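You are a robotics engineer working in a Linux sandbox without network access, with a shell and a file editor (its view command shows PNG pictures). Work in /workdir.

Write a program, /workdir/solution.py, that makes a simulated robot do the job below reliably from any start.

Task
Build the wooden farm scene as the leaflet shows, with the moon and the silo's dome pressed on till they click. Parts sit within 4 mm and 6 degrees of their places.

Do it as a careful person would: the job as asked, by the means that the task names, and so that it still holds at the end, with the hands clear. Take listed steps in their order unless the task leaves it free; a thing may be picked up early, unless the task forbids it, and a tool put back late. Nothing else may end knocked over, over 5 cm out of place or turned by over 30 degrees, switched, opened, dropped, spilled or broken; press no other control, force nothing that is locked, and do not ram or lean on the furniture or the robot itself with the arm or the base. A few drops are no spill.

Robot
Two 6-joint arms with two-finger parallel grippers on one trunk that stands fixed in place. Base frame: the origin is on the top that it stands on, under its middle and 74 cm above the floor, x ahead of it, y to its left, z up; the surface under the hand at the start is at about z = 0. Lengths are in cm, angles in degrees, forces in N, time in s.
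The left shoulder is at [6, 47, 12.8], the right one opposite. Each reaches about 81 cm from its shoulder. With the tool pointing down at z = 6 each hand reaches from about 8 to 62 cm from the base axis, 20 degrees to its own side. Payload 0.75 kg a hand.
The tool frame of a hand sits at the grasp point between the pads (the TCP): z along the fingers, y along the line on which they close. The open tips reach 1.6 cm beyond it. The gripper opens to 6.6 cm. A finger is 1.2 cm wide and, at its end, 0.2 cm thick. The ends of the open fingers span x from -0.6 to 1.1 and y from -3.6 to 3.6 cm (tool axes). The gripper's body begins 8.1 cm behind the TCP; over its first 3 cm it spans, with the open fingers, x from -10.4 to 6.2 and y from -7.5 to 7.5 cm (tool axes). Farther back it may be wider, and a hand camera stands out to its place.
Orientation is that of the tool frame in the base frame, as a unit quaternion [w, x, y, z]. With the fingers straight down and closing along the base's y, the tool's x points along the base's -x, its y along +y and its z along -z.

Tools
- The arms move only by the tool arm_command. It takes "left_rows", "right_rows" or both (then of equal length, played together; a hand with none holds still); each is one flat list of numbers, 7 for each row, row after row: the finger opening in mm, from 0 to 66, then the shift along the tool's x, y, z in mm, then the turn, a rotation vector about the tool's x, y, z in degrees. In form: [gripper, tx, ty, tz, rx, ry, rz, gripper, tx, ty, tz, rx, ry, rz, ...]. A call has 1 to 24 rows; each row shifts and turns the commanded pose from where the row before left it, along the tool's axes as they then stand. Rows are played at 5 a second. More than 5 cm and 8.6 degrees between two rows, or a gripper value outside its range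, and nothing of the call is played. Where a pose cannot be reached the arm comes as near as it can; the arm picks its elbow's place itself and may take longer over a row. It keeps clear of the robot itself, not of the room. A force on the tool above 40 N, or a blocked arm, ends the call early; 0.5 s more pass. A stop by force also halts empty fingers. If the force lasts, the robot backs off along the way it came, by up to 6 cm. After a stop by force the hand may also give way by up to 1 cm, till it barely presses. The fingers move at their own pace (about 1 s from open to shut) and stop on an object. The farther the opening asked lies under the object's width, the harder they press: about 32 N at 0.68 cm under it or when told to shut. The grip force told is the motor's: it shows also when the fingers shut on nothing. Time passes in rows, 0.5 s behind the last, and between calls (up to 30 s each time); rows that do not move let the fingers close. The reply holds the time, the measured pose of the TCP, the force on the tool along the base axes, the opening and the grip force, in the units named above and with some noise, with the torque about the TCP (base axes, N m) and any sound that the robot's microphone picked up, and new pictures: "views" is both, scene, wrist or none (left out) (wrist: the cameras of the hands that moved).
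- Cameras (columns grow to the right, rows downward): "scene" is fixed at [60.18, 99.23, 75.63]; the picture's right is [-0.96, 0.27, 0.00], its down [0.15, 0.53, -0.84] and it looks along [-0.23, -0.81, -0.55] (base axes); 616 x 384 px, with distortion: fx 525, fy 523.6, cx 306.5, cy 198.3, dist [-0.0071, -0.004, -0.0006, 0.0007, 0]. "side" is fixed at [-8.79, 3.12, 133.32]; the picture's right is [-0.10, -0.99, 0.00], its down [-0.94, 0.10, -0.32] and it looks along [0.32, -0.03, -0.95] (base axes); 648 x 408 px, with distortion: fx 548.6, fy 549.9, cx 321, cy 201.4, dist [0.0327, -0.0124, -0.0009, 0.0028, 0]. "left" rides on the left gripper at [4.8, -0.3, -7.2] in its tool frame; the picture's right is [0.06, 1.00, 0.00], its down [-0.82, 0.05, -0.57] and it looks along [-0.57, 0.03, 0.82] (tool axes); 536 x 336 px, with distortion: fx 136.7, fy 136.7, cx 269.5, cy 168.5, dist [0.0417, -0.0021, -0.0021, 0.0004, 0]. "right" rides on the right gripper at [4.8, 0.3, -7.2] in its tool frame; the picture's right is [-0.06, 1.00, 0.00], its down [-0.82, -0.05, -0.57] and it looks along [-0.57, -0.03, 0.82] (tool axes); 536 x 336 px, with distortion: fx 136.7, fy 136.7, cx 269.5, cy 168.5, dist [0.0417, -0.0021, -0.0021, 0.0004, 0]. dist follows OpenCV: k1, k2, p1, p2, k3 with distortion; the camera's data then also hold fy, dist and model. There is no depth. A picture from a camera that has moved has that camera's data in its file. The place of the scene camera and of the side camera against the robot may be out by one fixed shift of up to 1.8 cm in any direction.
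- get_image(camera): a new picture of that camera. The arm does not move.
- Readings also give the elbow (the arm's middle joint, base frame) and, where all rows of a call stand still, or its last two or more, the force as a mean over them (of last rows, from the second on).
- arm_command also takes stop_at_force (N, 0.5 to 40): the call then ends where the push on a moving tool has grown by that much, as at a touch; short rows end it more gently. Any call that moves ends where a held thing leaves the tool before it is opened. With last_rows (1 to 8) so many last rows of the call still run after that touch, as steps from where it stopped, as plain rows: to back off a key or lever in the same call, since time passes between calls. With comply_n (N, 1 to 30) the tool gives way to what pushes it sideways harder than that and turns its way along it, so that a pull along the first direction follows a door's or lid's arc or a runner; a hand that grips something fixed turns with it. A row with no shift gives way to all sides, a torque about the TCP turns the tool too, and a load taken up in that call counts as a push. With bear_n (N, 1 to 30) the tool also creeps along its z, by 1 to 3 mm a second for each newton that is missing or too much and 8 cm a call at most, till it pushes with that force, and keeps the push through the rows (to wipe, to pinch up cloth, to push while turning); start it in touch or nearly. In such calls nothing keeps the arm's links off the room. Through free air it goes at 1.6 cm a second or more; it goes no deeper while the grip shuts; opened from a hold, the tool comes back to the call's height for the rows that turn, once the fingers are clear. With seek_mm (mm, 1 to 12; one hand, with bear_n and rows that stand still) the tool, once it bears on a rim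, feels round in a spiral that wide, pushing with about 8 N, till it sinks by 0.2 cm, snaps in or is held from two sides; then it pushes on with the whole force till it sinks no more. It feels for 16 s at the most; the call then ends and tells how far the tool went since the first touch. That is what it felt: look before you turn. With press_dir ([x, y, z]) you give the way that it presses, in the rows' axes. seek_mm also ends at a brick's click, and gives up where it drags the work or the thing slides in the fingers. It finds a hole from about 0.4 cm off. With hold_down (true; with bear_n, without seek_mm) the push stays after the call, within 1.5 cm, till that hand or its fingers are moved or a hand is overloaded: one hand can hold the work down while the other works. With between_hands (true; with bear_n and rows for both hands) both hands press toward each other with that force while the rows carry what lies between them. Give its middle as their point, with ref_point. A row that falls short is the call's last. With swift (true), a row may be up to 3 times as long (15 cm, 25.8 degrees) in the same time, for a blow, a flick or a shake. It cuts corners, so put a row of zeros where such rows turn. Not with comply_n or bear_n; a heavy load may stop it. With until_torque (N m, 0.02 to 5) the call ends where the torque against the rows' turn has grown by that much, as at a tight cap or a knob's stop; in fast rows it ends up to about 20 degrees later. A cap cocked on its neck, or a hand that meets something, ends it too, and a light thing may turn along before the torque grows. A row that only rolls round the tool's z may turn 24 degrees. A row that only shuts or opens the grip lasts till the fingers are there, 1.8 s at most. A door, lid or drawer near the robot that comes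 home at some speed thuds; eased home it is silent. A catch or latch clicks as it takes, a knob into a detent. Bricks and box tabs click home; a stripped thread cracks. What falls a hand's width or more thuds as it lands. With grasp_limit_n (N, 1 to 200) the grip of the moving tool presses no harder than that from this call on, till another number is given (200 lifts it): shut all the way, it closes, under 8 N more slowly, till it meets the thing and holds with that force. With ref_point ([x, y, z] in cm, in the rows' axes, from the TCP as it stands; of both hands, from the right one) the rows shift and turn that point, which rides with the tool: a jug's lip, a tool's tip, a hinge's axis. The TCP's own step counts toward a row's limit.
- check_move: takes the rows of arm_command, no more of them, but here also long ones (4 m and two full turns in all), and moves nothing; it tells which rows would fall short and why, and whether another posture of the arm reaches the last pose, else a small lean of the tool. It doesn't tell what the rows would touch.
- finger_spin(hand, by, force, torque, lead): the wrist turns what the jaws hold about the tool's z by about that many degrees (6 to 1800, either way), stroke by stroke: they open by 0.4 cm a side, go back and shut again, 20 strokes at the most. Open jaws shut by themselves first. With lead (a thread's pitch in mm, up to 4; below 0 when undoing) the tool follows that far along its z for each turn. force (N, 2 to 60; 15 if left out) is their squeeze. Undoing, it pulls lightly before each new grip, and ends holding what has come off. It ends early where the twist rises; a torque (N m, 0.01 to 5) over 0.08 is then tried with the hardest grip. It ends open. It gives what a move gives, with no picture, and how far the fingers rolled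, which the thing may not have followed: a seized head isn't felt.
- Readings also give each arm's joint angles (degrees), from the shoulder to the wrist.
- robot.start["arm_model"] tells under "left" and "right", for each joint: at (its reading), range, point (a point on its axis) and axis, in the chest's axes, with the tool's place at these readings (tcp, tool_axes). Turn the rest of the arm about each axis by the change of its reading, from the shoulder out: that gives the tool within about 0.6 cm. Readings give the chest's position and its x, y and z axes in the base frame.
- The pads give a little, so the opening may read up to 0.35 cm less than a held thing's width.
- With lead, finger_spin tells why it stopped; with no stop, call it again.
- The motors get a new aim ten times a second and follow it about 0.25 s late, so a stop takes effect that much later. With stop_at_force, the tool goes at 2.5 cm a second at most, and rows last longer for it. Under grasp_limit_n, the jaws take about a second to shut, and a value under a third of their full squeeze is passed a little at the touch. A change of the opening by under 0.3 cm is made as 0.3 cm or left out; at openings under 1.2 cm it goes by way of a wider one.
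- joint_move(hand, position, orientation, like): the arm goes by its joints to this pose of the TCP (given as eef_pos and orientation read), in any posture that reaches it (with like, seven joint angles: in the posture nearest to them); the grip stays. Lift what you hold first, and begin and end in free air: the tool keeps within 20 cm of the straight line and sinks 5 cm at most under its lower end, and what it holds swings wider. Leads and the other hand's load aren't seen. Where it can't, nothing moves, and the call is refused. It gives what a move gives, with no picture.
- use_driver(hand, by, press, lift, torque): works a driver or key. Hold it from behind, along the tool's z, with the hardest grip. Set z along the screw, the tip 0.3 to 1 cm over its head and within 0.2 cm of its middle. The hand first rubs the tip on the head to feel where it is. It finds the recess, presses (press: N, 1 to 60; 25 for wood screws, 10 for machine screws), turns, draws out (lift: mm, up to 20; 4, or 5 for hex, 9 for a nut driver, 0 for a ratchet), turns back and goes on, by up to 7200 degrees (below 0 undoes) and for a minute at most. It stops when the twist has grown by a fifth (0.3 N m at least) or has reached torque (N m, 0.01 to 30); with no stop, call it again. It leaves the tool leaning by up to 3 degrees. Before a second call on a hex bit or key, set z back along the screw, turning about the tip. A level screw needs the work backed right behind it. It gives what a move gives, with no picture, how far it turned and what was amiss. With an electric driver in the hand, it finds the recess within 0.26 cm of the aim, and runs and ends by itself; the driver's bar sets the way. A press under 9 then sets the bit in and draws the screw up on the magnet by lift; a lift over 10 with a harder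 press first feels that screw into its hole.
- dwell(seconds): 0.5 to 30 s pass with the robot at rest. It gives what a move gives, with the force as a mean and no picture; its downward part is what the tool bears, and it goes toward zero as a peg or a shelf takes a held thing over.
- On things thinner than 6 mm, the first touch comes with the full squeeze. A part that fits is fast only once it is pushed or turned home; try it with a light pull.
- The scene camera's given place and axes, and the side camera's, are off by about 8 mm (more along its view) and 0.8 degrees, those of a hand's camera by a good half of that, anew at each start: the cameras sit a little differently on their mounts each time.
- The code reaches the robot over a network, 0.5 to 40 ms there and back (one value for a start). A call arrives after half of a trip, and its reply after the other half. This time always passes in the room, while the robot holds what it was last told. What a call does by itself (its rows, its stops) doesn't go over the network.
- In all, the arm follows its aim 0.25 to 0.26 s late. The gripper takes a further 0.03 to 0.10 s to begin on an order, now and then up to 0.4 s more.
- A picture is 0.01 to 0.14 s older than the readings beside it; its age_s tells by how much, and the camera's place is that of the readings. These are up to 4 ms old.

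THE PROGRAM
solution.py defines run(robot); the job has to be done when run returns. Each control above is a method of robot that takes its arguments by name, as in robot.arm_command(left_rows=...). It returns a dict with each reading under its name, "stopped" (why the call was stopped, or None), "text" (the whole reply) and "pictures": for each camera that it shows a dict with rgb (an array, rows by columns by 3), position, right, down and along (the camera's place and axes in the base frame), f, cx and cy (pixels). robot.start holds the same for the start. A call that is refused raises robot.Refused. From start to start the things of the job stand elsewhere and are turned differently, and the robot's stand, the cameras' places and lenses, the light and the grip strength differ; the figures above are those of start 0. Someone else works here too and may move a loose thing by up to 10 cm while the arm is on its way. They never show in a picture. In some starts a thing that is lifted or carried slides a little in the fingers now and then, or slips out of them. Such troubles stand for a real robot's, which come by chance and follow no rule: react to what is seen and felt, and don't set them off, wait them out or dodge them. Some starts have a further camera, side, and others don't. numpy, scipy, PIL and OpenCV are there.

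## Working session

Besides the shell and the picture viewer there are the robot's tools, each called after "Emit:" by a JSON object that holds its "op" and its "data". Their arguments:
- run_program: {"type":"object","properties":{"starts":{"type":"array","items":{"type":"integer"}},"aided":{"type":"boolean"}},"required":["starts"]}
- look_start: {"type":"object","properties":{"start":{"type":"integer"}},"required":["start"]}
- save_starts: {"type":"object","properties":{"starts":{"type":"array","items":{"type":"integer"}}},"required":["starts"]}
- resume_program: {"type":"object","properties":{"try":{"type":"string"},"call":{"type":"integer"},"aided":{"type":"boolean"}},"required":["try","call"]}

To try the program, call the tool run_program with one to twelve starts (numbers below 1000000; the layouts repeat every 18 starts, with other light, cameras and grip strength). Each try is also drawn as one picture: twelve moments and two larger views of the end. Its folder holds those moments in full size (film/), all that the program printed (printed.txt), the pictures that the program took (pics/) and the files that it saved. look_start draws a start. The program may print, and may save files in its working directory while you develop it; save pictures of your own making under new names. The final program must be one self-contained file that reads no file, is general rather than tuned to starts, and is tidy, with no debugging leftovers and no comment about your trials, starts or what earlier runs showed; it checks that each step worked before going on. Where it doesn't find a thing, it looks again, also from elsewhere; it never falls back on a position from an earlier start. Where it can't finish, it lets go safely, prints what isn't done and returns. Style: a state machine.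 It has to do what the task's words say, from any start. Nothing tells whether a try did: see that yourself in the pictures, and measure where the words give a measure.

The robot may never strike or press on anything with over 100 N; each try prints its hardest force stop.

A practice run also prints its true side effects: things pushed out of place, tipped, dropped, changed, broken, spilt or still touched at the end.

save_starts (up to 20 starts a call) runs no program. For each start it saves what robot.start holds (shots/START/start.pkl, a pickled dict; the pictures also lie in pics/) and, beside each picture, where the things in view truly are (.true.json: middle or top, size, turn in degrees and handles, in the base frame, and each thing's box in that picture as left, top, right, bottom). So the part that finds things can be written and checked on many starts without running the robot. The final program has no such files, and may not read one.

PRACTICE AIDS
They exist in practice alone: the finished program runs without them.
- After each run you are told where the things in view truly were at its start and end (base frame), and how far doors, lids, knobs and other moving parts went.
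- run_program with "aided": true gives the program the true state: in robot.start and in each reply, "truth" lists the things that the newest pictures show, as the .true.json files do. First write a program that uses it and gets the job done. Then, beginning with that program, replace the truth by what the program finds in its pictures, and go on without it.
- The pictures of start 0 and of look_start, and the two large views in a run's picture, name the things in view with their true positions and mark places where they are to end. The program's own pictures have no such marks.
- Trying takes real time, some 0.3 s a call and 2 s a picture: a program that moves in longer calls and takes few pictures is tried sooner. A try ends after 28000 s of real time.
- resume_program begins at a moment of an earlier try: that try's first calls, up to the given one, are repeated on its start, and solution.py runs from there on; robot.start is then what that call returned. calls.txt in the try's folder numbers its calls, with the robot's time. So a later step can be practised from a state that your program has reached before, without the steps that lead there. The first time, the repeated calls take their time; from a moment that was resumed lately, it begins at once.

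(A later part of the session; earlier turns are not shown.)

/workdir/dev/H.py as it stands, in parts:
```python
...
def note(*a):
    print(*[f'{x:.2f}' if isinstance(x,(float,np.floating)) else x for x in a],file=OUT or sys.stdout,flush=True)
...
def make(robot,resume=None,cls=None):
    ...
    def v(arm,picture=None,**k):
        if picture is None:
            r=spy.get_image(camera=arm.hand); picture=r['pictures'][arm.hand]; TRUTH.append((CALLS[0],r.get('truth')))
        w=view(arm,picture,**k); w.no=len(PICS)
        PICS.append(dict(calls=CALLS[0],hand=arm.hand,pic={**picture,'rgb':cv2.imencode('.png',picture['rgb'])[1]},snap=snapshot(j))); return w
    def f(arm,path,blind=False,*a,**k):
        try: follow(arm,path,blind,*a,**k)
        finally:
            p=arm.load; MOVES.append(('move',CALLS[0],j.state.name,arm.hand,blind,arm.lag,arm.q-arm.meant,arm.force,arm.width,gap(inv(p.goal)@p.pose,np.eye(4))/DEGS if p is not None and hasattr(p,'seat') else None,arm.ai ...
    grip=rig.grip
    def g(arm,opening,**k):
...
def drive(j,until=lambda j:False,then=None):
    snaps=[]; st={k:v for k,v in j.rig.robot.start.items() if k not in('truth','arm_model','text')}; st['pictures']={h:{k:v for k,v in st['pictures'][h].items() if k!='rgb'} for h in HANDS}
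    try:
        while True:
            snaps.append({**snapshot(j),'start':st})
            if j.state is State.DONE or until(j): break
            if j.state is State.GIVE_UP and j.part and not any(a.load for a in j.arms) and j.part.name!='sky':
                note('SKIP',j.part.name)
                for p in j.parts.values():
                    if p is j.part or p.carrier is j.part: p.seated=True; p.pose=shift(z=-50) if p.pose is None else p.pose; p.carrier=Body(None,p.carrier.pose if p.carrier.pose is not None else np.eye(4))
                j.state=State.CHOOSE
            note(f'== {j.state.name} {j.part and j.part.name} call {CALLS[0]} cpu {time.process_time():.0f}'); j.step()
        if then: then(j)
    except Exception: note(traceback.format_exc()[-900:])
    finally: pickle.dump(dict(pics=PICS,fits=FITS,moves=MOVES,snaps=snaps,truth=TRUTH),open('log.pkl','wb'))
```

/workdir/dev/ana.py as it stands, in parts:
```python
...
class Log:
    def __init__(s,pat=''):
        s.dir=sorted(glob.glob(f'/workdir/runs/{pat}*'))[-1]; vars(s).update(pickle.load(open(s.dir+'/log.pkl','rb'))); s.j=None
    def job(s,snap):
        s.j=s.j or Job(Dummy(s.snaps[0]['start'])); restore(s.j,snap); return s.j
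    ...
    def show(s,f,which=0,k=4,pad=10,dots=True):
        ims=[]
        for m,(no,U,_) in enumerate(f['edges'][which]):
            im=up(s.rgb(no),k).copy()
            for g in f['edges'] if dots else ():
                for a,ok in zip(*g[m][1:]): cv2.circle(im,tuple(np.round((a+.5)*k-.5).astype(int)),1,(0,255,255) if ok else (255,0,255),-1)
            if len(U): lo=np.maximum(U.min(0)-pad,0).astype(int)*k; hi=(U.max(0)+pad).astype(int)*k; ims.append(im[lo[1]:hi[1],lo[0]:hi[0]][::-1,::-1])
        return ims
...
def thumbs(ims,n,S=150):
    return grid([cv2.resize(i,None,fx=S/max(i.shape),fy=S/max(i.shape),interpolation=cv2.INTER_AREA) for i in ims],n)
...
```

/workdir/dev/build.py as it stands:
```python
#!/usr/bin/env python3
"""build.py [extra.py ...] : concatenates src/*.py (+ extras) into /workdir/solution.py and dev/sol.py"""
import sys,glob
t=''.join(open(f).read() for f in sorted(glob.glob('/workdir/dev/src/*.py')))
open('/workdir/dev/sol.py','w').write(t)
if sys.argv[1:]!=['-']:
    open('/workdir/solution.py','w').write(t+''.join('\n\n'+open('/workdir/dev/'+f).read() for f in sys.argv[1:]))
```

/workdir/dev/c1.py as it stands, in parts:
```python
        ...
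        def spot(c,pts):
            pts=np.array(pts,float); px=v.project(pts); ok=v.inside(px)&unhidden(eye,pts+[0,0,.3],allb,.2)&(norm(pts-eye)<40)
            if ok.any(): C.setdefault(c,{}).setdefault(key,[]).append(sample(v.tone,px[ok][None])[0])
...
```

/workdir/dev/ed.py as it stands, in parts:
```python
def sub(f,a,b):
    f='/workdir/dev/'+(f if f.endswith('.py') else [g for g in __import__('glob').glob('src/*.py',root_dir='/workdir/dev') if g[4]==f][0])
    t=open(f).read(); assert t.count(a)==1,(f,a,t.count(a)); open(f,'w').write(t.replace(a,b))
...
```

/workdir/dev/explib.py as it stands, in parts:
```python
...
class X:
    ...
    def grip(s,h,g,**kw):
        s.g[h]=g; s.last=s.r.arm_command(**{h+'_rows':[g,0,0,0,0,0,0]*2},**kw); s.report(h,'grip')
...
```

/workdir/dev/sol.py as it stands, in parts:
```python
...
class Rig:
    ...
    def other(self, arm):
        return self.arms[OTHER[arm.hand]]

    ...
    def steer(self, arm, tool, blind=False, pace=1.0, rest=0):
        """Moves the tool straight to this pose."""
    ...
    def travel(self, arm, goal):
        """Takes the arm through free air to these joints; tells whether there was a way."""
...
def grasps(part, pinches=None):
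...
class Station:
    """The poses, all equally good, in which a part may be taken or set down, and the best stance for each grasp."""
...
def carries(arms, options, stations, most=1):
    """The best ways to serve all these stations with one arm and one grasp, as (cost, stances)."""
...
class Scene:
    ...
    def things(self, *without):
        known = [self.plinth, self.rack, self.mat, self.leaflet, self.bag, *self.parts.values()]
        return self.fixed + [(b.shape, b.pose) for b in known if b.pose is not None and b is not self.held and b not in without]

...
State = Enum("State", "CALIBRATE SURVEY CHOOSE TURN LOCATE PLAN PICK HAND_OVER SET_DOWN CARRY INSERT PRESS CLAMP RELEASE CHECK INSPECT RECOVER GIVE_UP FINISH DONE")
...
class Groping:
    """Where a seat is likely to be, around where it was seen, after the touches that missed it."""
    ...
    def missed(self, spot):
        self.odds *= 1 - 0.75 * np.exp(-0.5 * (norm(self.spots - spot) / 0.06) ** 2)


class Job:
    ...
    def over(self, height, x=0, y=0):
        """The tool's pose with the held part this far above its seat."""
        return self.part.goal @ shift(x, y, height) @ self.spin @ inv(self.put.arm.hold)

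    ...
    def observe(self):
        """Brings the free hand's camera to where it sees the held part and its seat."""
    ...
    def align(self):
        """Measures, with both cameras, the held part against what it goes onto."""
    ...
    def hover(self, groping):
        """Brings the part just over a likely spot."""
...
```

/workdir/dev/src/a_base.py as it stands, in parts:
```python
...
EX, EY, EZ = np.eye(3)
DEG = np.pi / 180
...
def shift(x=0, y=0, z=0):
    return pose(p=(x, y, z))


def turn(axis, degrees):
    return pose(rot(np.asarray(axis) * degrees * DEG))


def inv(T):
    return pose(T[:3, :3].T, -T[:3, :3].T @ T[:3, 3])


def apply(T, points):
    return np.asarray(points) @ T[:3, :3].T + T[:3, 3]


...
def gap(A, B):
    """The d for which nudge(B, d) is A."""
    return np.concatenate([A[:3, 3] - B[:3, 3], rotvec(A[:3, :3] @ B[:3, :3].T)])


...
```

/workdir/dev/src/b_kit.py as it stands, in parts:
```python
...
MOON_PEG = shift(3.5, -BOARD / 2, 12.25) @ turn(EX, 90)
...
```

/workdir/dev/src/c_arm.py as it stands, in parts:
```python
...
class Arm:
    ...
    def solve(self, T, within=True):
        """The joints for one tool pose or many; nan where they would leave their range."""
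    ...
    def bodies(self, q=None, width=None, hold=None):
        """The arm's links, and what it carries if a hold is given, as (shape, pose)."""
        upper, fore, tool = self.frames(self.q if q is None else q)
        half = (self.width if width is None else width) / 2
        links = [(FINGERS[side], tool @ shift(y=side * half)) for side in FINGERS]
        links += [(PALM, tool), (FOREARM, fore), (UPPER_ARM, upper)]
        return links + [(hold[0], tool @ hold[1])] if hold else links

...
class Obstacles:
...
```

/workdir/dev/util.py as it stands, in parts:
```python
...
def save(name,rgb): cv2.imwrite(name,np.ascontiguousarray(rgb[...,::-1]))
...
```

```bash
cd /workdir/dev; ./w 032_start55 180 600 "stick|pq|plinth|measure|located|again" | cut -c1-130 | head -90; cat util.py | head -30
```

```text
== CARRY moon call 183
== CLAMP moon call 187
stick 0.73 0.75
in hand 0.73 82.00 [-0.05 -0.02 0.08 0.12 -0.86 -0.03]
measure 0.70 [0. -0.03 -0.05 0.21 -0.02 -0.01] 0.68 [-0.01 -0.12 -0.01 -0.47 0.06 0.09]
pq 0.93 434.50 0.68 217.50
clamp 1.21 27.03 [2.73 -0.9 13.21]
stick 0.59 0.75
in hand 0.75 72.75 [-0.09 -0. -0.01 -0.33 4.32 0.07]
measure 0.67 [-0.02 -0.03 -0.09 -0.44 2.13 0.09] 0.62 [-0. -0.04 0.05 -0.26 0.04 0.03]
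pq 0.90 227.00 0.62 333.00
hop [0.03 -0. 0.11] 2.48
stick 0.58 0.65
in hand 0.65 70.75 [-0.06 -0.02 0.1 -0.13 1.39 0.03]
measure 0.49 [-0. -0. -0.15 -0.65 3.07 0.14] 0.64 [0.06 0.01 0.01 -0.29 -0.04 0.24]
pq 0.92 208.50 0.64 325.75
hop [0.04 -0.02 0.14] 2.46
stick 0.68 0.75
in hand 0.75 74.75 [-0.08 -0.03 0.21 -0.13 1.55 0.12]
measure 0.65 [0.01 -0.01 -0.13 -0.76 1.83 0.32] 0.61 [-0.01 0.03 0. 0.17 0.09 -0.2]
pq 0.94 185.00 0.61 322.50
hop [-0.06 0.02 0.16] 2.51
stick 0.40 0.57
in hand 0.57 87.00 [-0.03 0.04 -0.15 -0.59 6.48 0.33]
measure 0.53 [0.01 0.06 -0.05 -0.68 0.02 0.37] 0.63 [0.01 -0.02 0.01 0.06 -0.05 0.16]
pq 0.91 225.50 0.63 320.50
SETBACK CLAMP moon the moon has shifted in the fingers 
== RECOVER moon call 250
plinth 0.76 0.76 [-0.09 0.04 -0.15 -0.27 0.38 -0.29]
== PLAN moon call 263
plan right right True 1.44 29.04 5.60
== SET_DOWN moon call 263
down [-0.03 0.04 0.09]
down [-0.04 0.03 -0.06]
down [0.07 -0.02 -0.06]
down [0.07 -0.03 -0.23]
down [0.06 -0.03 -0.44]
== CHOOSE moon call 281
== LOCATE moon call 281
located 0.75 [-0.04 0.01 -0.01 0.05 -0.24 1.05]
== PLAN moon call 291
plan right right False 3.83 97.69 5.60
== PICK moon call 291
again 0.76 44.52 62.00 [0.02 0.02 -0. 0.14 -0.85 0.45]
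grip 3.29 25.50 [-0.08 0.04 0.07 0.06 0.15 -0.27]
== CARRY moon call 308
== CLAMP moon call 313
stick 0.60 0.61
in hand 0.60 100.00 [-0.03 -0.03 0.07 -0.13 0.31 -0.02]
measure 0.59 [-0. -0.03 -0.05 -0.25 0.51 -0.01] 0.69 [0. 0.07 0.1 0.22 0.06 0.05]
pq 0.90 545.50 0.69 174.00
clamp 1.13 27.19 [2.73 -0.9 13.21]
stick 0.52 0.62
in hand 0.62 71.75 [-0.05 -0.01 -0.02 -0.12 1.94 0.04]
measure 0.50 [0.01 -0.01 -0.02 0.31 -0.13 -0.09] 0.66 [-0.01 0.04 0.03 0.17 0.07 0.05]
pq 0.93 242.50 0.66 315.50
hop [-0.01 0.01 0.17] 2.39
stick 0.67 0.68
in hand 0.67 90.75 [-0.04 -0.02 0. -0.94 2.22 0.19]
measure 0.66 [0.01 -0.01 -0.1 -0.71 0.76 0.14] 0.61 [0.02 -0.02 0.1 -0.29 0.18 -0.11]
pq 0.94 194.75 0.61 327.25
hop [0.04 -0.04 0.17] 2.46
stick 0.68 0.78
in hand 0.78 73.75 [-0.06 -0.03 0.16 0.06 1. -0.01]
measure 0.62 [-0.02 -0.02 -0.07 -0.78 2.31 0.21] 0.63 [-0.08 0.08 -0.04 0.27 -0.01 0.14]
pq 0.89 199.75 0.63 310.75
hop [-0.12 -0.04 0.22] 2.46
stick 0.63 0.73
in hand 0.73 74.75 [-0.05 -0.02 0.1 0.1 0.95 -0.01]
measure 0.62 [-0. 0. -0.17 -0.84 3.01 0.29] 0.64 [-0. -0.08 0.01 0.07 0.04 0.26]
pq 0.88 197.00 0.64 326.25
hop [-0.02 0.06 0.24] 2.51
stick 0.36 0.51
in hand 0.51 85.00 [-0.08 0.01 0.01 -0.42 6.8 0.21]
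measure 0.40 [0.02 0.04 -0.05 -0.46 -1.26 0.18] 0.63 [0.05 -0.02 -0.03 -0.34 -0.11 -0.14]
pq 0.90 206.25 0.63 327.25
SETBACK CLAMP moon the moon has shifted in the fingers 
== RECOVER moon call 387
plinth 0.77 0.77 [-0.06 -0.01 -0.14 -0.32 0.26 -0.27]
== PLAN moon call 400
plan right right True 1.08 27.27 5.60
== SET_DOWN moon call 400
down [0.04 0.03 0.08]
down [0.08 0.04 -0.01]
down [0.11 0.02 -0.12]
down [0.18 0.01 -0.21]
down [0.2 -0.01 -0.37]
down [0.2 -0.06 -0.46]
== CHOOSE moon call 419
== LOCATE moon call 419
import numpy as np, cv2, pickle, json, glob
def load_start(s): return pickle.load(open(f'/workdir/shots/{s}/start.pkl','rb'))
def K(p): return np.array([[p['f'],0,p['cx']],[0,p.get('fy',p['f']),p['cy']],[0,0,1.]])
def Rc(p): return np.array([p['right'],p['down'],p['along']]).T
def ray(p,uv):
    x=cv2.undistortPoints(np.array(uv,float).reshape(-1,1,2),K(p),np.array(p['dist'],float)).reshape(-1,2)
    d=np.c_[x,np.ones(len(x))]@Rc(p).T
    return d/np.linalg.norm(d,axis=1)[:,None]
def onz(p,uv,z):
    d=ray(p,uv); o=np.array(p['position']); return o+d*((z-o[2])/d[:,2])[:,None]
def tri(obs):
    A=np.zeros((3,3));b=np.zeros(3)
    for p,uv in obs:
        d=ray(p,uv)[0];M=np.eye(3)-np.outer(d,d);A+=M;b+=M@np.array(p['position'])
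    return np.linalg.solve(A,b)
def truth(s):
    seen={}
    for f in sorted(glob.glob(f'/workdir/shots/{s}/pics/*.true.json')):
        for t in json.load(open(f))['things']:
            seen[(t['name'],tuple(t['centre']))]=t
    return list(seen.values())
def save(name,rgb): cv2.imwrite(name,np.ascontiguousarray(rgb[...,::-1]))
def up(im,k): return cv2.resize(im,None,fx=k,fy=k,interpolation=cv2.INTER_CUBIC)
def grid(ims,n):
    h=max(i.shape[0] for i in ims); w=max(i.shape[1] for i in ims)
    ims=[np.pad(i,((0,h-i.shape[0]),(0,w-i.shape[1]),(0,0))) for i in ims]
    while len(ims)%n: ims.append(np.zeros_like(ims[0]))
    return np.vstack([np.hstack(ims[i:i+n]) for i in range(0,len(ims),n)])
def plot(xys,W=230,H=200,eq=False):
    im=np.full((H,W,3),255,'u1'); A=np.vstack([np.c_[x,y] for x,y in xys]); lo,hi=A.min(0),A.max(0)+1e-9
```

```bash
cd /workdir/dev; cat > x.py <<'E'
from ana import *
L=Log('032_start54')
F=[f for f in L.fits if f['by']=='measure' and f['part']=='moon' and len(f['poses'])==3]
print([f['calls'] for f in F])
ims=[]
for f in F[:6]: ims+=L.show(f,0,6,22,dots=False)
Image.fromarray(thumbs(ims,4,260)).save('/tmp/a.png')
E
python3 x.py
```

```text
[300, 311, 329, 346, 363, 378]Traceback (most recent call last):
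  File "/workdir/dev/x.py", line 7, in <module>
    Image.fromarray(thumbs(ims,4,260)).save('/tmp/a.png')
    ^^^^^
NameError: name 'Image' is not defined. Did you mean: 'make'?
```

```bash
cd /workdir/dev; sed -i 's/Image.fromarray(thumbs(ims,4,260)).save(.\/tmp\/a.png.)/save("\/tmp\/a.png",thumbs(ims,4,260))/' x.py; python3 x.py
```

```text
[300, 311, 329, 346, 363, 378]
```

View /tmp/a.png

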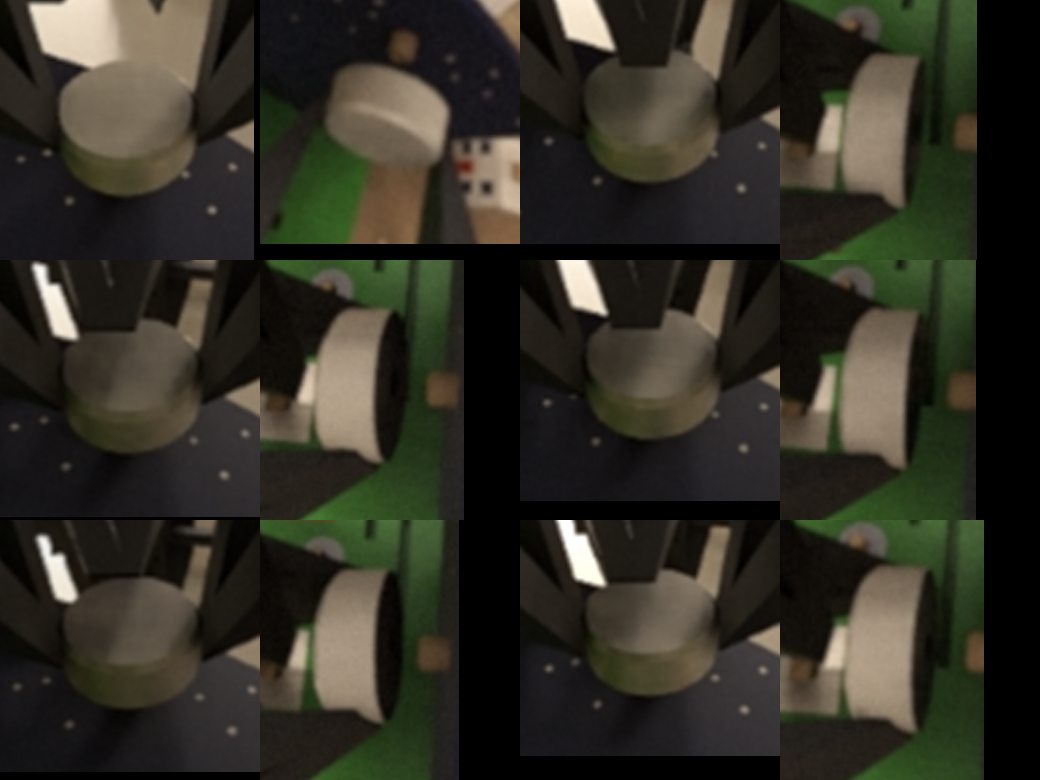

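```bash
cd /workdir/dev; sed -n 1,260p src/d_see.py
```

```text
# ---------------------------------------------------------------- seeing

# Each colour as the mean and the spread of log brightness, log red/green and log blue/green.
COLOURS = {
    "grass": ((4.55, -0.49, -0.74), (0.35, 0.09, 0.14)),
    "fir": ((3.95, -0.46, -0.72), (0.27, 0.14, 0.14)),
    "moss": ((4.15, -0.3, -0.74), (0.3, 0.12, 0.12)),
    "pine": ((3.97, -0.48, -0.45), (0.3, 0.18, 0.1)),
    "lime": ((4.35, 0.05, -1.28), (0.3, 0.07, 0.25)),
    "teal": ((4.3, -0.87, 0.0), (0.35, 0.3, 0.08)),
    "navy": ((3.8, 0.01, 0.28), (0.3, 0.07, 0.09)),
    "red": ((4.35, 1.0, -0.3), (0.4, 0.19, 0.12)),
    "maroon": ((4.27, 0.63, -0.33), (0.35, 0.11, 0.11)),
    "soil": ((4.1, 0.8, -0.42), (0.35, 0.18, 0.12)),
    "orange": ((4.45, 0.75, -0.85), (0.3, 0.14, 0.18)),
    "bark": ((3.7, 0.5, -0.5), (0.3, 0.18, 0.2)),
    "hole": ((3.8, -0.1, -0.6), (0.35, 0.25, 0.25)),
    "black": ((3.75, 0.06, -0.1), (0.3, 0.08, 0.1)),
    "slate": ((4.2, 0.02, -0.03), (0.22, 0.04, 0.06)),
    "grey": ((4.62, 0.04, -0.07), (0.33, 0.05, 0.07)),
    "white": ((5.1, 0.07, -0.16), (0.3, 0.05, 0.07)),
    "cream": ((5.33, 0.04, -0.14), (0.25, 0.05, 0.07)),
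    "sand": ((5.1, 0.19, -0.43), (0.25, 0.06, 0.07)),
    "wood": ((4.8, 0.25, -0.42), (0.4, 0.1, 0.14)),
    "mat": ((4.72, 0.195, -0.295), (0.25, 0.03, 0.04)),
    "table": ((5.12, 0.115, -0.245), (0.22, 0.022, 0.03)),
}

# The resemblance from which a part counts as found for want of a better match, and as plainly found.
LIKE, PLAIN = 0.45, 0.62


def likeness(tone, colour, distinct=False, shaded=False):
    """From 0 to 1, how much these tones look like colour: if distinct, rather than like the ground; if shaded, in any light."""
    def off(name):
        apart, spread = tone - COLOURS[name][0], np.array(COLOURS[name][1])
        if shaded:
            spread = spread + np.clip(-apart[..., :1], 0.1, 1) * [0.3, 0.06, 0.08]
        return ((apart / spread) ** 2).sum(-1)

    if colour not in COLOURS:
        return np.zeros(tone.shape[:-1])
    own = off(colour)
    alike = 1 / (1 + (own / 9) ** 3)
    return alike / (1 + np.exp(np.clip(own - np.minimum(off("mat"), off("table")) + 3, -40, 40) / 2)) if distinct else alike


class View:
    """A picture from a hand's camera; screens are the bodies of the robot that may hide things in it."""

    def __init__(self, picture, place, screens, tint=0, slack=(0.04, 0.15)):
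        self.pose, self.screens, self.slack = place, screens, slack
        self.focal = np.array([picture["f"], picture.get("fy", picture["f"])])
        self.middle = np.array([picture["cx"], picture["cy"]]) - 0.5
        self.bend = np.array(picture.get("dist", np.zeros(5)), float)
        rgb = np.float32(picture["rgb"])
        self.size = np.array(rgb.shape[1::-1])
        self.light = cv2.GaussianBlur((rgb / 255) ** 2, (0, 0), 0.5)
        r, g, b = np.moveaxis(np.log(cv2.GaussianBlur(rgb, (0, 0), 0.6) + 10), 2, 0)
        self.tone = np.float32(np.dstack([(r + g + b) / 3, r - g, b - g]) - tint)

    def project(self, points, place=None):
        local = apply(inv(self.pose if place is None else place), points)
        x, y = np.moveaxis(local[..., :2] / np.maximum(local[..., 2:], 0.01), -1, 0)
        k1, k2, p1, p2, k3 = self.bend
        far = np.maximum(1, np.hypot(x, y) / 3)
        x, y = x / far, y / far
        r = x * x + y * y
        grow = 1 + r * (k1 + r * (k2 + r * k3))
        return self.middle + self.focal * np.stack([x * grow + 2 * p1 * x * y + p2 * (r + 2 * x * x),
                                                    y * grow + p1 * (r + 2 * y * y) + 2 * p2 * x * y], -1)

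    def rays(self, pixels):
        flat = cv2.undistortPoints(((pixels - self.middle) / self.focal).reshape(-1, 1, 2), np.eye(3), self.bend)
        return unit(np.insert(flat.reshape(-1, 2), 2, 1, axis=1)) @ self.pose[:3, :3].T

    def inside(self, pixels, border=4):
        return ((pixels > border) & (pixels < self.size - 1 - border)).all(-1)

    def cover(self, bodies, grow=0.0):
        """The pixels in which these bodies lie."""
        rays = self.rays(np.dstack(np.meshgrid(*(np.arange(0.5, n, 2) for n in self.size))))
        hit = np.zeros(len(rays), bool)
        for shape, T in bodies:
            eye, local = apply(inv(T), self.pose[:3, 3]), rays @ T[:3, :3]
            for solid in shape.solids:
                hit |= np.isfinite(solid.entry(eye, local, grow))
        return cv2.resize(np.float32(hit).reshape(self.size[::-1] // 2), tuple(self.size)) > 0.5


def sample(image, pixels):
    return cv2.remap(image, np.float32(pixels), None, cv2.INTER_CUBIC, borderMode=cv2.BORDER_REPLICATE)


def distance(points, bodies):
    return np.min([solid.distance(apply(inv(T), points)) for shape, T in bodies for solid in shape.solids], 0)


def unhidden(eye, points, bodies, grow=0.08):
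    free = np.ones(len(points), bool)
    if len(points):
        middle = points.mean(0)
        way, size = middle - eye, norm(points - middle).max()
        for shape, T in bodies:
            to = apply(T, shape.centre) - eye
            if norm(to - way * np.clip(to @ way / (way @ way), 0, 1)) < shape.radius + size + 2 * grow:
                start, rays = apply(inv(T), eye), (points - eye) @ T[:3, :3]
                for solid in shape.solids:
                    free &= (1 - solid.entry(start, rays, grow)) * norm(rays) < 0.25
    return free


class Edges:
    """The edges of a shape that a camera at place should show, and what its picture has near them."""

    def __init__(self, view, place, shape, T, others, step=2):
        self.view, self.place = view, place
        eye = apply(inv(T), place[:3, 3])
        rays = shape.points - eye
        facing = (shape.normals * rays[:, None]).sum(2) < 0
        outline = facing[:, 0] != facing[:, 1]
        i = np.flatnonzero(outline | (facing[:, 0] & shape.marked))
        at = view.project(apply(T, shape.points[i]), place)
        along = (view.project(apply(T, shape.points[i] + 0.01 * shape.along[i]), place) - at) / 0.01
        keep = view.inside(at)
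        keep &= np.diff(np.floor(np.cumsum(norm(along) * shape.length[i] * keep) / step), prepend=0) > 0
        i, at, along = i[keep], at[keep], along[keep]
        self.world = apply(T, shape.points[i])
        keep = unhidden(place[:3, 3], self.world, view.screens, 0.15) & unhidden(place[:3, 3], self.world, others)
        for number, solid in enumerate(shape.solids):
            keep &= (shape.owner[i] == number) | (solid.entry(eye, rays[i], -0.005) > 0.995)
        i, self.at, self.world = i[keep], at[keep], self.world[keep]
        self.own, self.outline = shape.points[i], outline[i]
        onward = np.where(outline[i, None], shape.normals[i].sum(1), shape.inward[i, 1])
        across = unit(along[keep] @ [[0, 1], [-1, 0]])
        way = ((view.project(apply(T, self.own + 0.01 * onward), place) - self.at) * across).sum(1)
        self.across = across * np.where(way < 0, -1, 1)[:, None]
        self.before = shape.colours[i, 1 - facing[i, 0]]
        self.beyond = np.where(outline[i], "", shape.colours[i, 1])
        self.boldness = np.where(self.before == self.beyond, 0.25, 1)

    def evidence(self, steps, distinct=False):
        tone = sample(self.view.tone, self.at[:, None] + steps[:, None] * self.across[:, None])
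        found = np.zeros((2, *tone.shape[:2]))
        for side, colours in enumerate((self.before, self.beyond)):
            for colour in set(colours):
                found[side, colours == colour] = likeness(tone[colours == colour], colour, distinct, not distinct)
        return found

    def match_colour(self, reach):
        """Finds, across each edge, where the one colour gives way to the other."""
        steps = np.arange(-14.5, 15) * reach / 10
        before, beyond = self.evidence(steps, True)
        total = np.cumsum(np.pad(before - beyond, ((0, 0), (1, 0))), 1)
        drop = (2 * total[:, 5:-5] - total[:, :-10] - total[:, 10:]) / 5
        places = np.arange(-10, 11) * reach / 10
        best = (drop * np.exp(-0.3 * (places / reach) ** 2)).argmax(1)
        self.miss, self.weight = places[best], drop[np.arange(len(best)), best].clip(0, 1) ** 2

    def match_contrast(self, reach):
        """Finds, across each edge, the steepest change that has the right colour beside it."""
        steps = np.arange(-reach - 1.5, reach + 1.6, 0.5)
        line = self.at[:, None] + steps[:, None] * self.across[:, None]
        light = sum(sample(self.view.light, line + k * (self.across @ [[0, 1], [-1, 0]])[:, None]) for k in (-0.8, 0, 0.8)) / 3
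        shade = 255 * np.sqrt(light.clip(0))
        slope, contrast = norm(light[:, 3:] - light[:, :-3]), norm(shade[:, 4:-1] - shade[:, 1:-4])
        places = steps[1:-4] + 0.75
        (inner, _), (outer, beyond) = self.evidence(places - 1.5), self.evidence(places + 1.5)
        right = np.maximum(inner, beyond)
        right = np.where((self.before == self.beyond)[:, None], inner * beyond, right * (1 - 0.5 * outer * inner))
        peak = (slope[:, 1:-1] >= slope[:, 2:]) & (slope[:, 1:-1] > slope[:, :-2])
        merit = peak * np.sqrt(contrast) * (0.15 + right) * np.exp(-0.5 * (places / reach) ** 2)
        row, best = np.arange(len(merit)), merit.argmax(1)
        a, b, c = (slope[row, best + k] for k in range(3))
        self.miss = places[best] + 0.25 * np.clip((a - c) / (a - 2 * b + c - 1e-6), -1, 1)
        self.weight = peak[row, best] * np.clip((contrast[row, best] - 5) / 15, 0, 1) * np.clip(0.15 + 1.5 * right[row, best], 0, 1)

    def match(self, reach):
        self.miss = self.weight = np.zeros(len(self.at))
        if len(self.at):
            (self.match_colour if reach > 3 else self.match_contrast)(reach)
        return self

    @property
    def borne_out(self):
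        return (self.boldness * self.weight / (1 + (self.left / 0.8) ** 4)).sum()

    def rates(self):
        """The pixels across each edge for a cm along each base axis."""
        moved = self.view.project(self.world + 1e-3 * np.eye(3)[:, None], self.place)
        return ((moved - self.at) * self.across).sum(2).T / 1e-3


class Guess:
    """Where a shape is thought to be, and by how many cm and degrees that may be out in the axes of frame."""

    def __init__(self, shape, place, spread, frame=None):
        self.shape, self.first, self.change = shape, place, np.zeros(6)
        self.frame = shift(*place[:3, 3]) if frame is None else frame
        self.spread = np.array(spread) * [1, 1, 1, DEG, DEG, DEG] + 1e-6
        self.edges, self.doubt = [], self.spread

    @property
    def pose(self):
        return self.frame @ nudge(np.eye(4), self.change) @ inv(self.frame) @ self.first

    @property
    def expected(self):
        return sum(edges.boldness.sum() for edges in self.edges)

    @property
    def quality(self):
        """The share of the expected edges that the pictures bear out."""
        return sum(edges.borne_out for edges in self.edges) / (self.expected + 5)


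def fit(views, guesses, others=(), reaches=(6, 3, 2, 1.5), step=2):
    """Moves the guesses, and the cameras within their slack, till the edges agree. Returns the cameras' poses."""
    spread = np.concatenate([g.spread for g in guesses] + [np.repeat(v.slack, 3) * [1, 1, 1, DEG, DEG, DEG] for v in views])
    state = np.concatenate([g.change for g in guesses] + [np.zeros(6 * len(views))])
    places = [view.pose for view in views]
    for reach in reaches:
        blocks, found = [], []
        for k, guess in enumerate(guesses):
            rest = [(g.shape, g.pose) for g in guesses if g is not guess] + list(others)
            guess.edges = [Edges(v, place, guess.shape, guess.pose, rest, step).match(reach) for v, place in zip(views, places)]
            pivot, axes = apply(guess.frame, guess.change[:3]), guess.frame[:3, :3]
            for m, edges in enumerate(guess.edges, len(guesses)):
                rates, block = edges.rates(), np.zeros((len(edges.at), len(state)))
                block[:, 6 * k:6 * k + 6] = np.hstack([rates @ axes, np.cross(edges.world - pivot, rates) @ axes])
                block[:, 6 * m:6 * m + 6] = -np.hstack([rates, np.cross(edges.world - edges.place[:3, 3], rates)])
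                blocks.append(block)
                found.append(edges)
        J, change = np.vstack(blocks), np.zeros(len(state))
        miss, weight = np.concatenate([e.miss for e in found]), np.concatenate([e.weight for e in found])
        for scale in np.maximum(0.4, reach * np.array([1, 0.7, 0.5, 0.35, 0.3])):
            trust = weight / (1 + ((miss - J @ change) / scale) ** 2) ** 2 / max(0.6, reach / 4) ** 2
            H = J.T @ (J * trust[:, None]) + np.diag(spread ** -2)
            change = np.linalg.solve(H, J.T @ (trust * miss) - state / spread ** 2)
        state = state + change
        for edges, block in zip(found, blocks):
            edges.left = edges.miss - block @ change
        doubt = np.sqrt(np.diag(np.linalg.inv(H))).reshape(-1, 6)
        for k, guess in enumerate(guesses):
            guess.change, guess.doubt = state[6 * k:6 * k + 6], doubt[k]
        places = [nudge(view.pose, d) for view, d in zip(views, state.reshape(-1, 6)[len(guesses):])]
    return places


def best_fit(views, shape, starts, spread, others, frame=None):
    """The best of the fits from these poses, by colour first or by contrast alone."""
    guesses = []
    for start, reaches in itertools.product(starts, ((3, 3, 2, 1.5), (8, 5, 3, 2, 1.5))):
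        guesses.append(Guess(shape, start, spread, shift(*apply(start, shape.centre)) if frame is None else frame))
        fit(views, guesses[-1:], others, reaches)
    return max(guesses, key=lambda guess: guess.quality)
```

```bash
cd /workdir/dev; cat > x.py <<'E'
from ana import *
L=Log('032_start54')
F=[f for f in L.fits if f['by']=='measure' and f['part']=='moon' and len(f['poses'])==3]
ims=[]
for f in F[:3]: ims+=L.show(f,0,8,22)
save('/tmp/a.png',thumbs(ims,3,340))
E
python3 x.py
```

```text
(no output)
```

View /tmp/a.png

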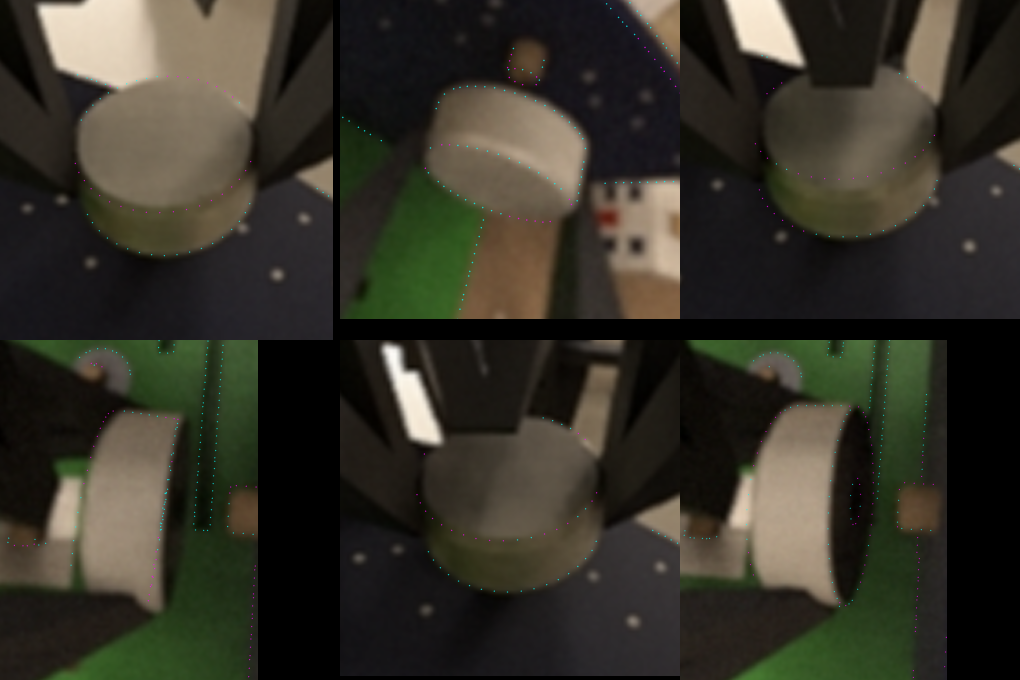

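```bash
cd /workdir/dev; python3 - <<'E'
from ed import *
sub('H.py',"cv2.imencode('.png',picture['rgb'])[1]","cv2.imencode('.jpg',picture['rgb'],[cv2.IMWRITE_JPEG_QUALITY,98,cv2.IMWRITE_JPEG_SAMPLING_FACTOR,cv2.IMWRITE_JPEG_SAMPLING_FACTOR_444])[1]")
sub('H.py',"finally: pickle.dump(dict(pics=PICS,fits=FITS,moves=MOVES,snaps=snaps,truth=TRUTH),open('log.pkl','wb'))",
 "finally:\n        for k in range(0,len(PICS),150): pickle.dump(PICS[k:k+150],open(f'log{k:04d}.pkl','wb'))\n        pickle.dump(dict(fits=FITS,moves=MOVES,snaps=snaps,truth=TRUTH),open('log.pkl','wb'))")
sub('ana.py',"s.j=None","s.j=None\n        if 'pics' not in vars(s): s.pics=sum((pickle.load(open(f,'rb')) for f in sorted(glob.glob(s.dir+'/log0*.pkl'))),[])")
E
cat > r2.py <<'E'
class X(Job):
    def clamp(self):
        part, rig, arm = self.part, self.rig, self.put.arm
        helper = rig.other(arm); sky=part.carrier
        for rnd in range(6):
            self.observe(); self.align()
            lean = gap(inv(sky.goal) @ sky.pose, np.eye(4))[3]/DEG
            B = (rnd+int(rig.robot.start['left_eef_pos'][0]*10))%2
            seen=sky.pose
            if B: sky.pose = sky.pose @ turn(EX, -lean-1.5)
            rig.steer(arm, self.over(part.depth + 0.9))
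            station = Station([sky.pose], Obstacles(self.scene.things(sky, part) + arm.bodies(arm.solve(self.over(0), within=False))), 0 * EZ)
            stance = carries([helper], grasps(sky, [(apply(MOON_PEG, (1.0 if B else 0.6) * EZ), EY, 4.2)]), [station])[0][1][0]
            rig.travel(helper, helper.solve(stance.tool @ shift(z=-8)))
            for back in (8, 5, 3, 1.5, 0.6, 0): rig.steer(helper, stance.tool @ shift(z=-back))
            groping = Groping(); note('ROUND','AB'[B],lean,stance.opening)
            for _ in range(7):
                self.hover(groping); spot = self.offset; o=[]
                for opening in (2.9, 2.55, 2.2):
                    rig.grip(helper, opening); o.append(self.offset-spot)
                note("hop", spot - [0, 0, part.depth], helper.width, helper.squeeze, *o[1:])
                entered=helper.width<2.3
                groping.missed(spot[:2])
                rig.grip(helper, stance.opening)
                rig.steer(arm, self.over(part.depth + 0.9), blind=True)
                if entered: break
            rig.steer(arm, self.over(part.depth + 1.6))
            for back in (1, 3, 5, 8): rig.steer(helper, stance.tool @ shift(z=-back))
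        return State.DONE
    def choose(self):
        self.scene.shut_in=lambda p,a:False
        return Job.choose(self)
def run(robot):
    drive(make(robot,globals().get('RESUME'),X),lambda j:j.state is State.RECOVER and j.part and j.part.name=='moon')
E
python3 build.py H.py r2.py
```

```text
(no output)
```

Emit:
{"op": "run_program", "data": {"starts": [54,55,57,58,59,62], "aided": true}}

```text
start 54: the program ran to its end; ended at 748 s after 526 calls; force stops 0; side effects: farm moon is still touched; picture: runs/033_start54/film.png
truly, at the start (base frame, cm): farm plinth middle [30.0, -2.0, 2.5], turned -90.0 degrees; night sky panel middle [46.6, 25.0, 8.4], turned -90.0 degrees; wide hill middle [39.5, 25.0, 5.3], turned -90.0 degrees; dark green hill middle [33.0, 31.5, 3.7], turned -90.0 degrees; ploughed hill middle [33.0, 18.5, 3.4], turned -90.0 degrees; picket fence middle [26.5, 31.0, 2.6], turned -90.0 degrees; picket fence middle [26.5, 20.0, 2.6], turned -90.0 degrees; wooden cow middle [20.0, 25.4, 3.0], turned -90.0 degrees; tall fir middle [46.6, -12.7, 5.0], turned 48.0 degrees; short fir middle [42.6, -41.9, 4.0], turned 111.0 degrees; short fir middle [33.8, -35.8, 4.0], turned 10.0 degrees; autumn tree middle [52.7, -31.8, 1.1], turned 115.0 degrees; wooden barn middle [44.3, -1.8, 2.8], turned -126.0 degrees; barn roof middle [28.0, -22.0, 2.1], turned -90.0 degrees; wooden house middle [41.1, -24.8, 3.0], turned -169.0 degrees; house roof middle [22.0, -30.6, 2.1], turned -144.0 degrees
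truly, at the end (base frame, cm): farm plinth middle [30.0, -2.0, 2.5], turned -90.0 degrees; night sky panel middle [37.5, -2.0, 9.7], turned -90.0 degrees; wide hill middle [39.5, 25.0, 5.3], turned -90.0 degrees; dark green hill middle [33.0, 31.5, 3.7], turned -90.0 degrees; ploughed hill middle [33.0, 18.5, 3.4], turned -90.0 degrees; picket fence middle [26.5, 31.0, 2.6], turned -90.0 degrees; picket fence middle [26.5, 20.0, 2.6], turned -90.0 degrees; wooden cow middle [20.0, 25.3, 3.0], turned -90.0 degrees; tall fir middle [46.6, -12.7, 5.0], turned 48.0 degrees; short fir middle [42.6, -41.9, 4.0], turned 111.0 degrees; short fir middle [33.8, -35.8, 4.0], turned 10.0 degrees; autumn tree middle [52.7, -31.8, 1.0], turned 116.0 degrees; wooden barn middle [44.3, -1.8, 2.8], turned -126.0 degrees; barn roof middle [28.0, -22.0, 2.1], turned -90.0 degrees; wooden house middle [41.1, -24.8, 3.0], turned -169.0 degrees; house roof middle [22.0, -30.6, 2.1], turned -144.0 degrees

start 55: the program ran to its end; ended at 586 s after 427 calls; force stops 0; side effects: farm moon is still touched; picture: runs/033_start55/film.png
truly, at the start (base frame, cm): farm plinth middle [35.0, 3.0, 2.5], turned -90.0 degrees; night sky panel middle [51.6, 30.0, 8.4], turned -90.0 degrees; wide hill middle [44.5, 30.0, 5.3], turned -90.0 degrees; dark green hill middle [38.0, 36.5, 3.7], turned -90.0 degrees; ploughed hill middle [38.0, 23.5, 3.4], turned -90.0 degrees; picket fence middle [31.5, 36.0, 2.6], turned -90.0 degrees; picket fence middle [31.5, 25.0, 2.6], turned -90.0 degrees; wooden cow middle [25.0, 30.4, 3.0], turned -90.0 degrees; tall fir middle [51.4, -7.1, 5.0], turned 158.0 degrees; short fir middle [54.8, -36.4, 4.0], turned -83.0 degrees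; short fir middle [42.4, -23.1, 4.0], turned -75.0 degrees; autumn tree middle [44.2, -36.6, 3.3], turned -132.0 degrees; wooden barn middle [37.4, -17.2, 2.8], turned -78.0 degrees; barn roof middle [28.9, -36.5, 2.1], turned 80.0 degrees; wooden house middle [55.8, -30.9, 2.9], turned 100.0 degrees; house roof middle [31.1, -28.4, 2.1], turned 6.0 degrees
truly, at the end (base frame, cm): farm plinth middle [35.0, 3.0, 2.5], turned -90.0 degrees; night sky panel middle [42.4, 3.0, 9.7], turned -90.0 degrees; wide hill middle [44.5, 30.0, 5.3], turned -90.0 degrees; dark green hill middle [38.0, 36.5, 3.7], turned -90.0 degrees; ploughed hill middle [38.0, 23.5, 3.4], turned -90.0 degrees; picket fence middle [31.5, 36.0, 2.6], turned -90.0 degrees; picket fence middle [31.5, 25.0, 2.6], turned -90.0 degrees; wooden cow middle [25.0, 30.3, 3.0], turned -90.0 degrees; tall fir middle [51.4, -7.1, 5.0], turned 158.0 degrees; short fir middle [54.8, -36.4, 4.0], turned -83.0 degrees; short fir middle [42.4, -23.1, 4.0], turned -75.0 degrees; autumn tree middle [44.2, -36.6, 3.3], turned -132.0 degrees; wooden barn middle [37.4, -17.2, 2.8], turned -78.0 degrees; barn roof middle [28.9, -36.5, 2.1], turned 80.0 degrees; wooden house middle [55.9, -30.9, 2.8], turned 99.0 degrees; house roof middle [31.1, -28.4, 2.1], turned 6.0 degrees

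start 57: the program ran to its end; ended at 622 s after 485 calls; force stops 0; side effects: farm moon is still touched; picture: runs/033_start57/film.png
truly, at the start (base frame, cm): farm plinth middle [35.0, 3.0, 2.5], turned -90.0 degrees; night sky panel middle [51.6, 30.0, 8.4], turned -90.0 degrees; wide hill middle [44.5, 30.0, 5.3], turned -90.0 degrees; dark green hill middle [38.0, 36.5, 3.7], turned -90.0 degrees; ploughed hill middle [38.0, 23.5, 3.4], turned -90.0 degrees; picket fence middle [31.5, 36.0, 2.6], turned -90.0 degrees; picket fence middle [31.5, 25.0, 2.6], turned -90.0 degrees; wooden cow middle [25.0, 30.4, 3.0], turned -90.0 degrees; tall fir middle [50.5, -13.1, 5.0], turned 31.0 degrees; short fir middle [54.3, -36.2, 4.0], turned 101.0 degrees; short fir middle [46.6, -34.1, 4.0], turned 43.0 degrees; autumn tree middle [34.7, -31.0, 3.3], turned -156.0 degrees; wooden barn middle [41.1, -13.7, 2.8], turned 12.0 degrees; barn roof middle [31.6, -13.5, 2.1], turned -15.0 degrees; wooden house middle [53.6, -22.7, 3.0], turned 105.0 degrees; house roof middle [32.3, -36.8, 2.1], turned 81.0 degrees
truly, at the end (base frame, cm): farm plinth middle [35.0, 3.0, 2.5], turned -90.0 degrees; night sky panel middle [42.4, 3.0, 9.7], turned -90.0 degrees; wide hill middle [44.5, 30.0, 5.3], turned -90.0 degrees; dark green hill middle [38.0, 36.5, 3.7], turned -90.0 degrees; ploughed hill middle [38.0, 23.5, 3.4], turned -90.0 degrees; picket fence middle [31.5, 36.0, 2.6], turned -90.0 degrees; picket fence middle [31.5, 25.0, 2.6], turned -90.0 degrees; wooden cow middle [25.0, 30.3, 3.0], turned -90.0 degrees; tall fir middle [50.5, -13.1, 5.0], turned 31.0 degrees; short fir middle [54.3, -36.2, 4.0], turned 100.0 degrees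; short fir middle [46.6, -34.1, 4.0], turned 43.0 degrees; autumn tree middle [34.7, -31.0, 3.3], turned -157.0 degrees; wooden barn middle [41.1, -13.7, 2.8], turned 11.0 degrees; barn roof middle [31.6, -13.5, 2.1], turned -15.0 degrees; wooden house middle [53.6, -22.7, 3.0], turned 105.0 degrees; house roof middle [32.3, -36.8, 2.1], turned 81.0 degrees

start 58: the program ran to its end; ended at 635 s after 478 calls; force stops 0; side effects: farm moon is still touched; picture: runs/033_start58/film.png
truly, at the start (base frame, cm): farm plinth middle [30.0, -2.0, 2.5], turned -90.0 degrees; night sky panel middle [46.6, 25.0, 8.4], turned -90.0 degrees; wide hill middle [39.5, 25.0, 5.3], turned -90.0 degrees; dark green hill middle [33.0, 31.5, 3.7], turned -90.0 degrees; ploughed hill middle [33.0, 18.5, 3.4], turned -90.0 degrees; picket fence middle [26.5, 31.0, 2.6], turned -90.0 degrees; picket fence middle [26.5, 20.0, 2.6], turned -90.0 degrees; wooden cow middle [20.0, 25.4, 3.0], turned -90.0 degrees; tall fir middle [46.3, 0.8, 5.0], turned 27.0 degrees; short fir middle [32.2, -43.0, 3.4], turned 9.0 degrees; short fir middle [51.0, -31.5, 3.4], turned -61.0 degrees; autumn tree middle [43.9, -39.1, 3.3], turned 171.0 degrees; wooden barn middle [38.4, -20.2, 2.8], turned -132.0 degrees; barn roof middle [28.0, -22.0, 2.1], turned -90.0 degrees; wooden house middle [40.6, -27.4, 3.0], turned -70.0 degrees; house roof middle [24.8, -35.5, 2.1], turned -18.0 degrees
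truly, at the end (base frame, cm): farm plinth middle [30.0, -2.0, 2.5], turned -90.0 degrees; night sky panel middle [37.5, -2.1, 9.7], turned -90.0 degrees; wide hill middle [39.5, 25.0, 5.3], turned -90.0 degrees; dark green hill middle [33.0, 31.5, 3.7], turned -90.0 degrees; ploughed hill middle [33.0, 18.5, 3.4], turned -90.0 degrees; picket fence middle [26.5, 31.0, 2.6], turned -90.0 degrees; picket fence middle [26.5, 20.0, 2.6], turned -90.0 degrees; wooden cow middle [20.0, 25.3, 3.0], turned -90.0 degrees; tall fir middle [46.3, 0.8, 5.0], turned 27.0 degrees; short fir middle [32.2, -43.0, 3.4], turned 9.0 degrees; short fir middle [51.0, -31.5, 3.4], turned -61.0 degrees; autumn tree middle [43.9, -39.1, 3.3], turned 171.0 degrees; wooden barn middle [38.4, -20.2, 2.8], turned -132.0 degrees; barn roof middle [28.0, -22.0, 2.1], turned -90.0 degrees; wooden house middle [40.6, -27.4, 3.0], turned -70.0 degrees; house roof middle [24.8, -35.5, 2.1], turned -18.0 degrees

start 59: the program ran to its end; ended at 881 s after 644 calls; force stops 0; side effects: farm moon is still touched; picture: runs/033_start59/film.png
truly, at the start (base frame, cm): farm plinth middle [34.7, 1.5, 2.5], turned -89.0 degrees; night sky panel middle [51.0, 28.8, 8.4], turned -89.0 degrees; wide hill middle [43.8, 28.7, 5.3], turned -89.0 degrees; dark green hill middle [37.2, 35.1, 3.7], turned -89.0 degrees; ploughed hill middle [37.4, 22.1, 3.4], turned -89.0 degrees; picket fence middle [30.7, 34.5, 2.6], turned -89.0 degrees; picket fence middle [30.9, 23.5, 2.6], turned -89.0 degrees; wooden cow middle [24.3, 28.7, 3.0], turned -89.0 degrees; tall fir middle [42.7, -17.1, 5.0], turned -56.0 degrees; short fir middle [41.4, -36.0, 4.0], turned 4.0 degrees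; short fir middle [56.9, -39.2, 1.2], turned 144.0 degrees; autumn tree middle [48.1, -34.1, 3.3], turned -17.0 degrees; wooden barn middle [51.2, -12.3, 2.8], turned 100.0 degrees; barn roof middle [26.7, -23.2, 2.1], turned -170.0 degrees; wooden house middle [38.7, -24.9, 3.0], turned -18.0 degrees; house roof middle [32.3, -37.4, 2.1], turned -163.0 degrees
truly, at the end (base frame, cm): farm plinth middle [34.7, 1.5, 2.5], turned -89.0 degrees; night sky panel middle [42.1, 1.6, 9.7], turned -89.0 degrees; wide hill middle [43.8, 28.7, 5.3], turned -89.0 degrees; dark green hill middle [37.2, 35.1, 3.7], turned -89.0 degrees; ploughed hill middle [37.4, 22.1, 3.4], turned -89.0 degrees; picket fence middle [30.7, 34.5, 2.6], turned -89.0 degrees; picket fence middle [30.9, 23.5, 2.6], turned -89.0 degrees; wooden cow middle [24.3, 28.7, 3.0], turned -89.0 degrees; tall fir middle [42.7, -17.1, 5.0], turned -56.0 degrees; short fir middle [41.4, -36.0, 4.0], turned 4.0 degrees; short fir middle [56.9, -39.2, 1.2], turned 144.0 degrees; autumn tree middle [48.1, -34.1, 3.3], turned -17.0 degrees; wooden barn middle [51.2, -12.3, 2.8], turned 100.0 degrees; barn roof middle [26.7, -23.2, 2.1], turned -170.0 degrees; wooden house middle [38.7, -24.9, 3.0], turned -18.0 degrees; house roof middle [32.3, -37.4, 2.1], turned -163.0 degrees

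start 62: the program ran to its end; ended at 724 s after 561 calls; force stops 0; side effects: farm moon is still touched; picture: runs/033_start62/film.png
truly, at the start (base frame, cm): farm plinth middle [35.2, 3.5, 2.5], turned -90.0 degrees; night sky panel middle [52.0, 30.5, 8.4], turned -90.0 degrees; wide hill middle [44.8, 30.5, 5.3], turned -90.0 degrees; dark green hill middle [38.4, 37.0, 3.7], turned -90.0 degrees; ploughed hill middle [38.3, 24.0, 3.4], turned -90.0 degrees; picket fence middle [31.9, 36.5, 2.6], turned -90.0 degrees; picket fence middle [31.8, 25.5, 2.6], turned -90.0 degrees; wooden cow middle [25.3, 30.9, 3.0], turned -90.0 degrees; tall fir middle [49.6, -6.6, 5.0], turned 150.0 degrees; short fir middle [44.9, -19.1, 4.0], turned 76.0 degrees; short fir middle [47.8, -37.9, 3.4], turned 116.0 degrees; autumn tree middle [37.9, -37.7, 2.7], turned 13.0 degrees; wooden barn middle [52.3, 11.0, 2.8], turned -18.0 degrees; barn roof middle [19.3, -17.7, 1.8], turned 144.0 degrees; wooden house middle [56.3, -31.9, 2.8], turned 21.0 degrees; house roof middle [30.6, -35.1, 2.1], turned -76.0 degrees
truly, at the end (base frame, cm): farm plinth middle [35.2, 3.5, 2.5], turned -90.0 degrees; night sky panel middle [42.7, 3.5, 9.7], turned -90.0 degrees; wide hill middle [44.8, 30.5, 5.3], turned -90.0 degrees; dark green hill middle [38.4, 37.0, 3.7], turned -90.0 degrees; ploughed hill middle [38.3, 24.0, 3.4], turned -90.0 degrees; picket fence middle [31.9, 36.5, 2.6], turned -90.0 degrees; picket fence middle [31.8, 25.5, 2.6], turned -90.0 degrees; wooden cow middle [25.3, 30.9, 3.0], turned -90.0 degrees; tall fir middle [49.6, -6.6, 5.0], turned 150.0 degrees; short fir middle [44.9, -19.1, 4.0], turned 75.0 degrees; short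 fir middle [47.8, -37.9, 3.4], turned 116.0 degrees; autumn tree middle [37.9, -37.7, 2.7], turned 13.0 degrees; wooden barn middle [52.3, 11.0, 2.8], turned -18.0 degrees; barn roof middle [19.3, -17.7, 1.8], turned 144.0 degrees; wooden house middle [56.4, -31.9, 2.8], turned 21.0 degrees; house roof middle [30.6, -35.1, 2.1], turned -76.0 degrees
```

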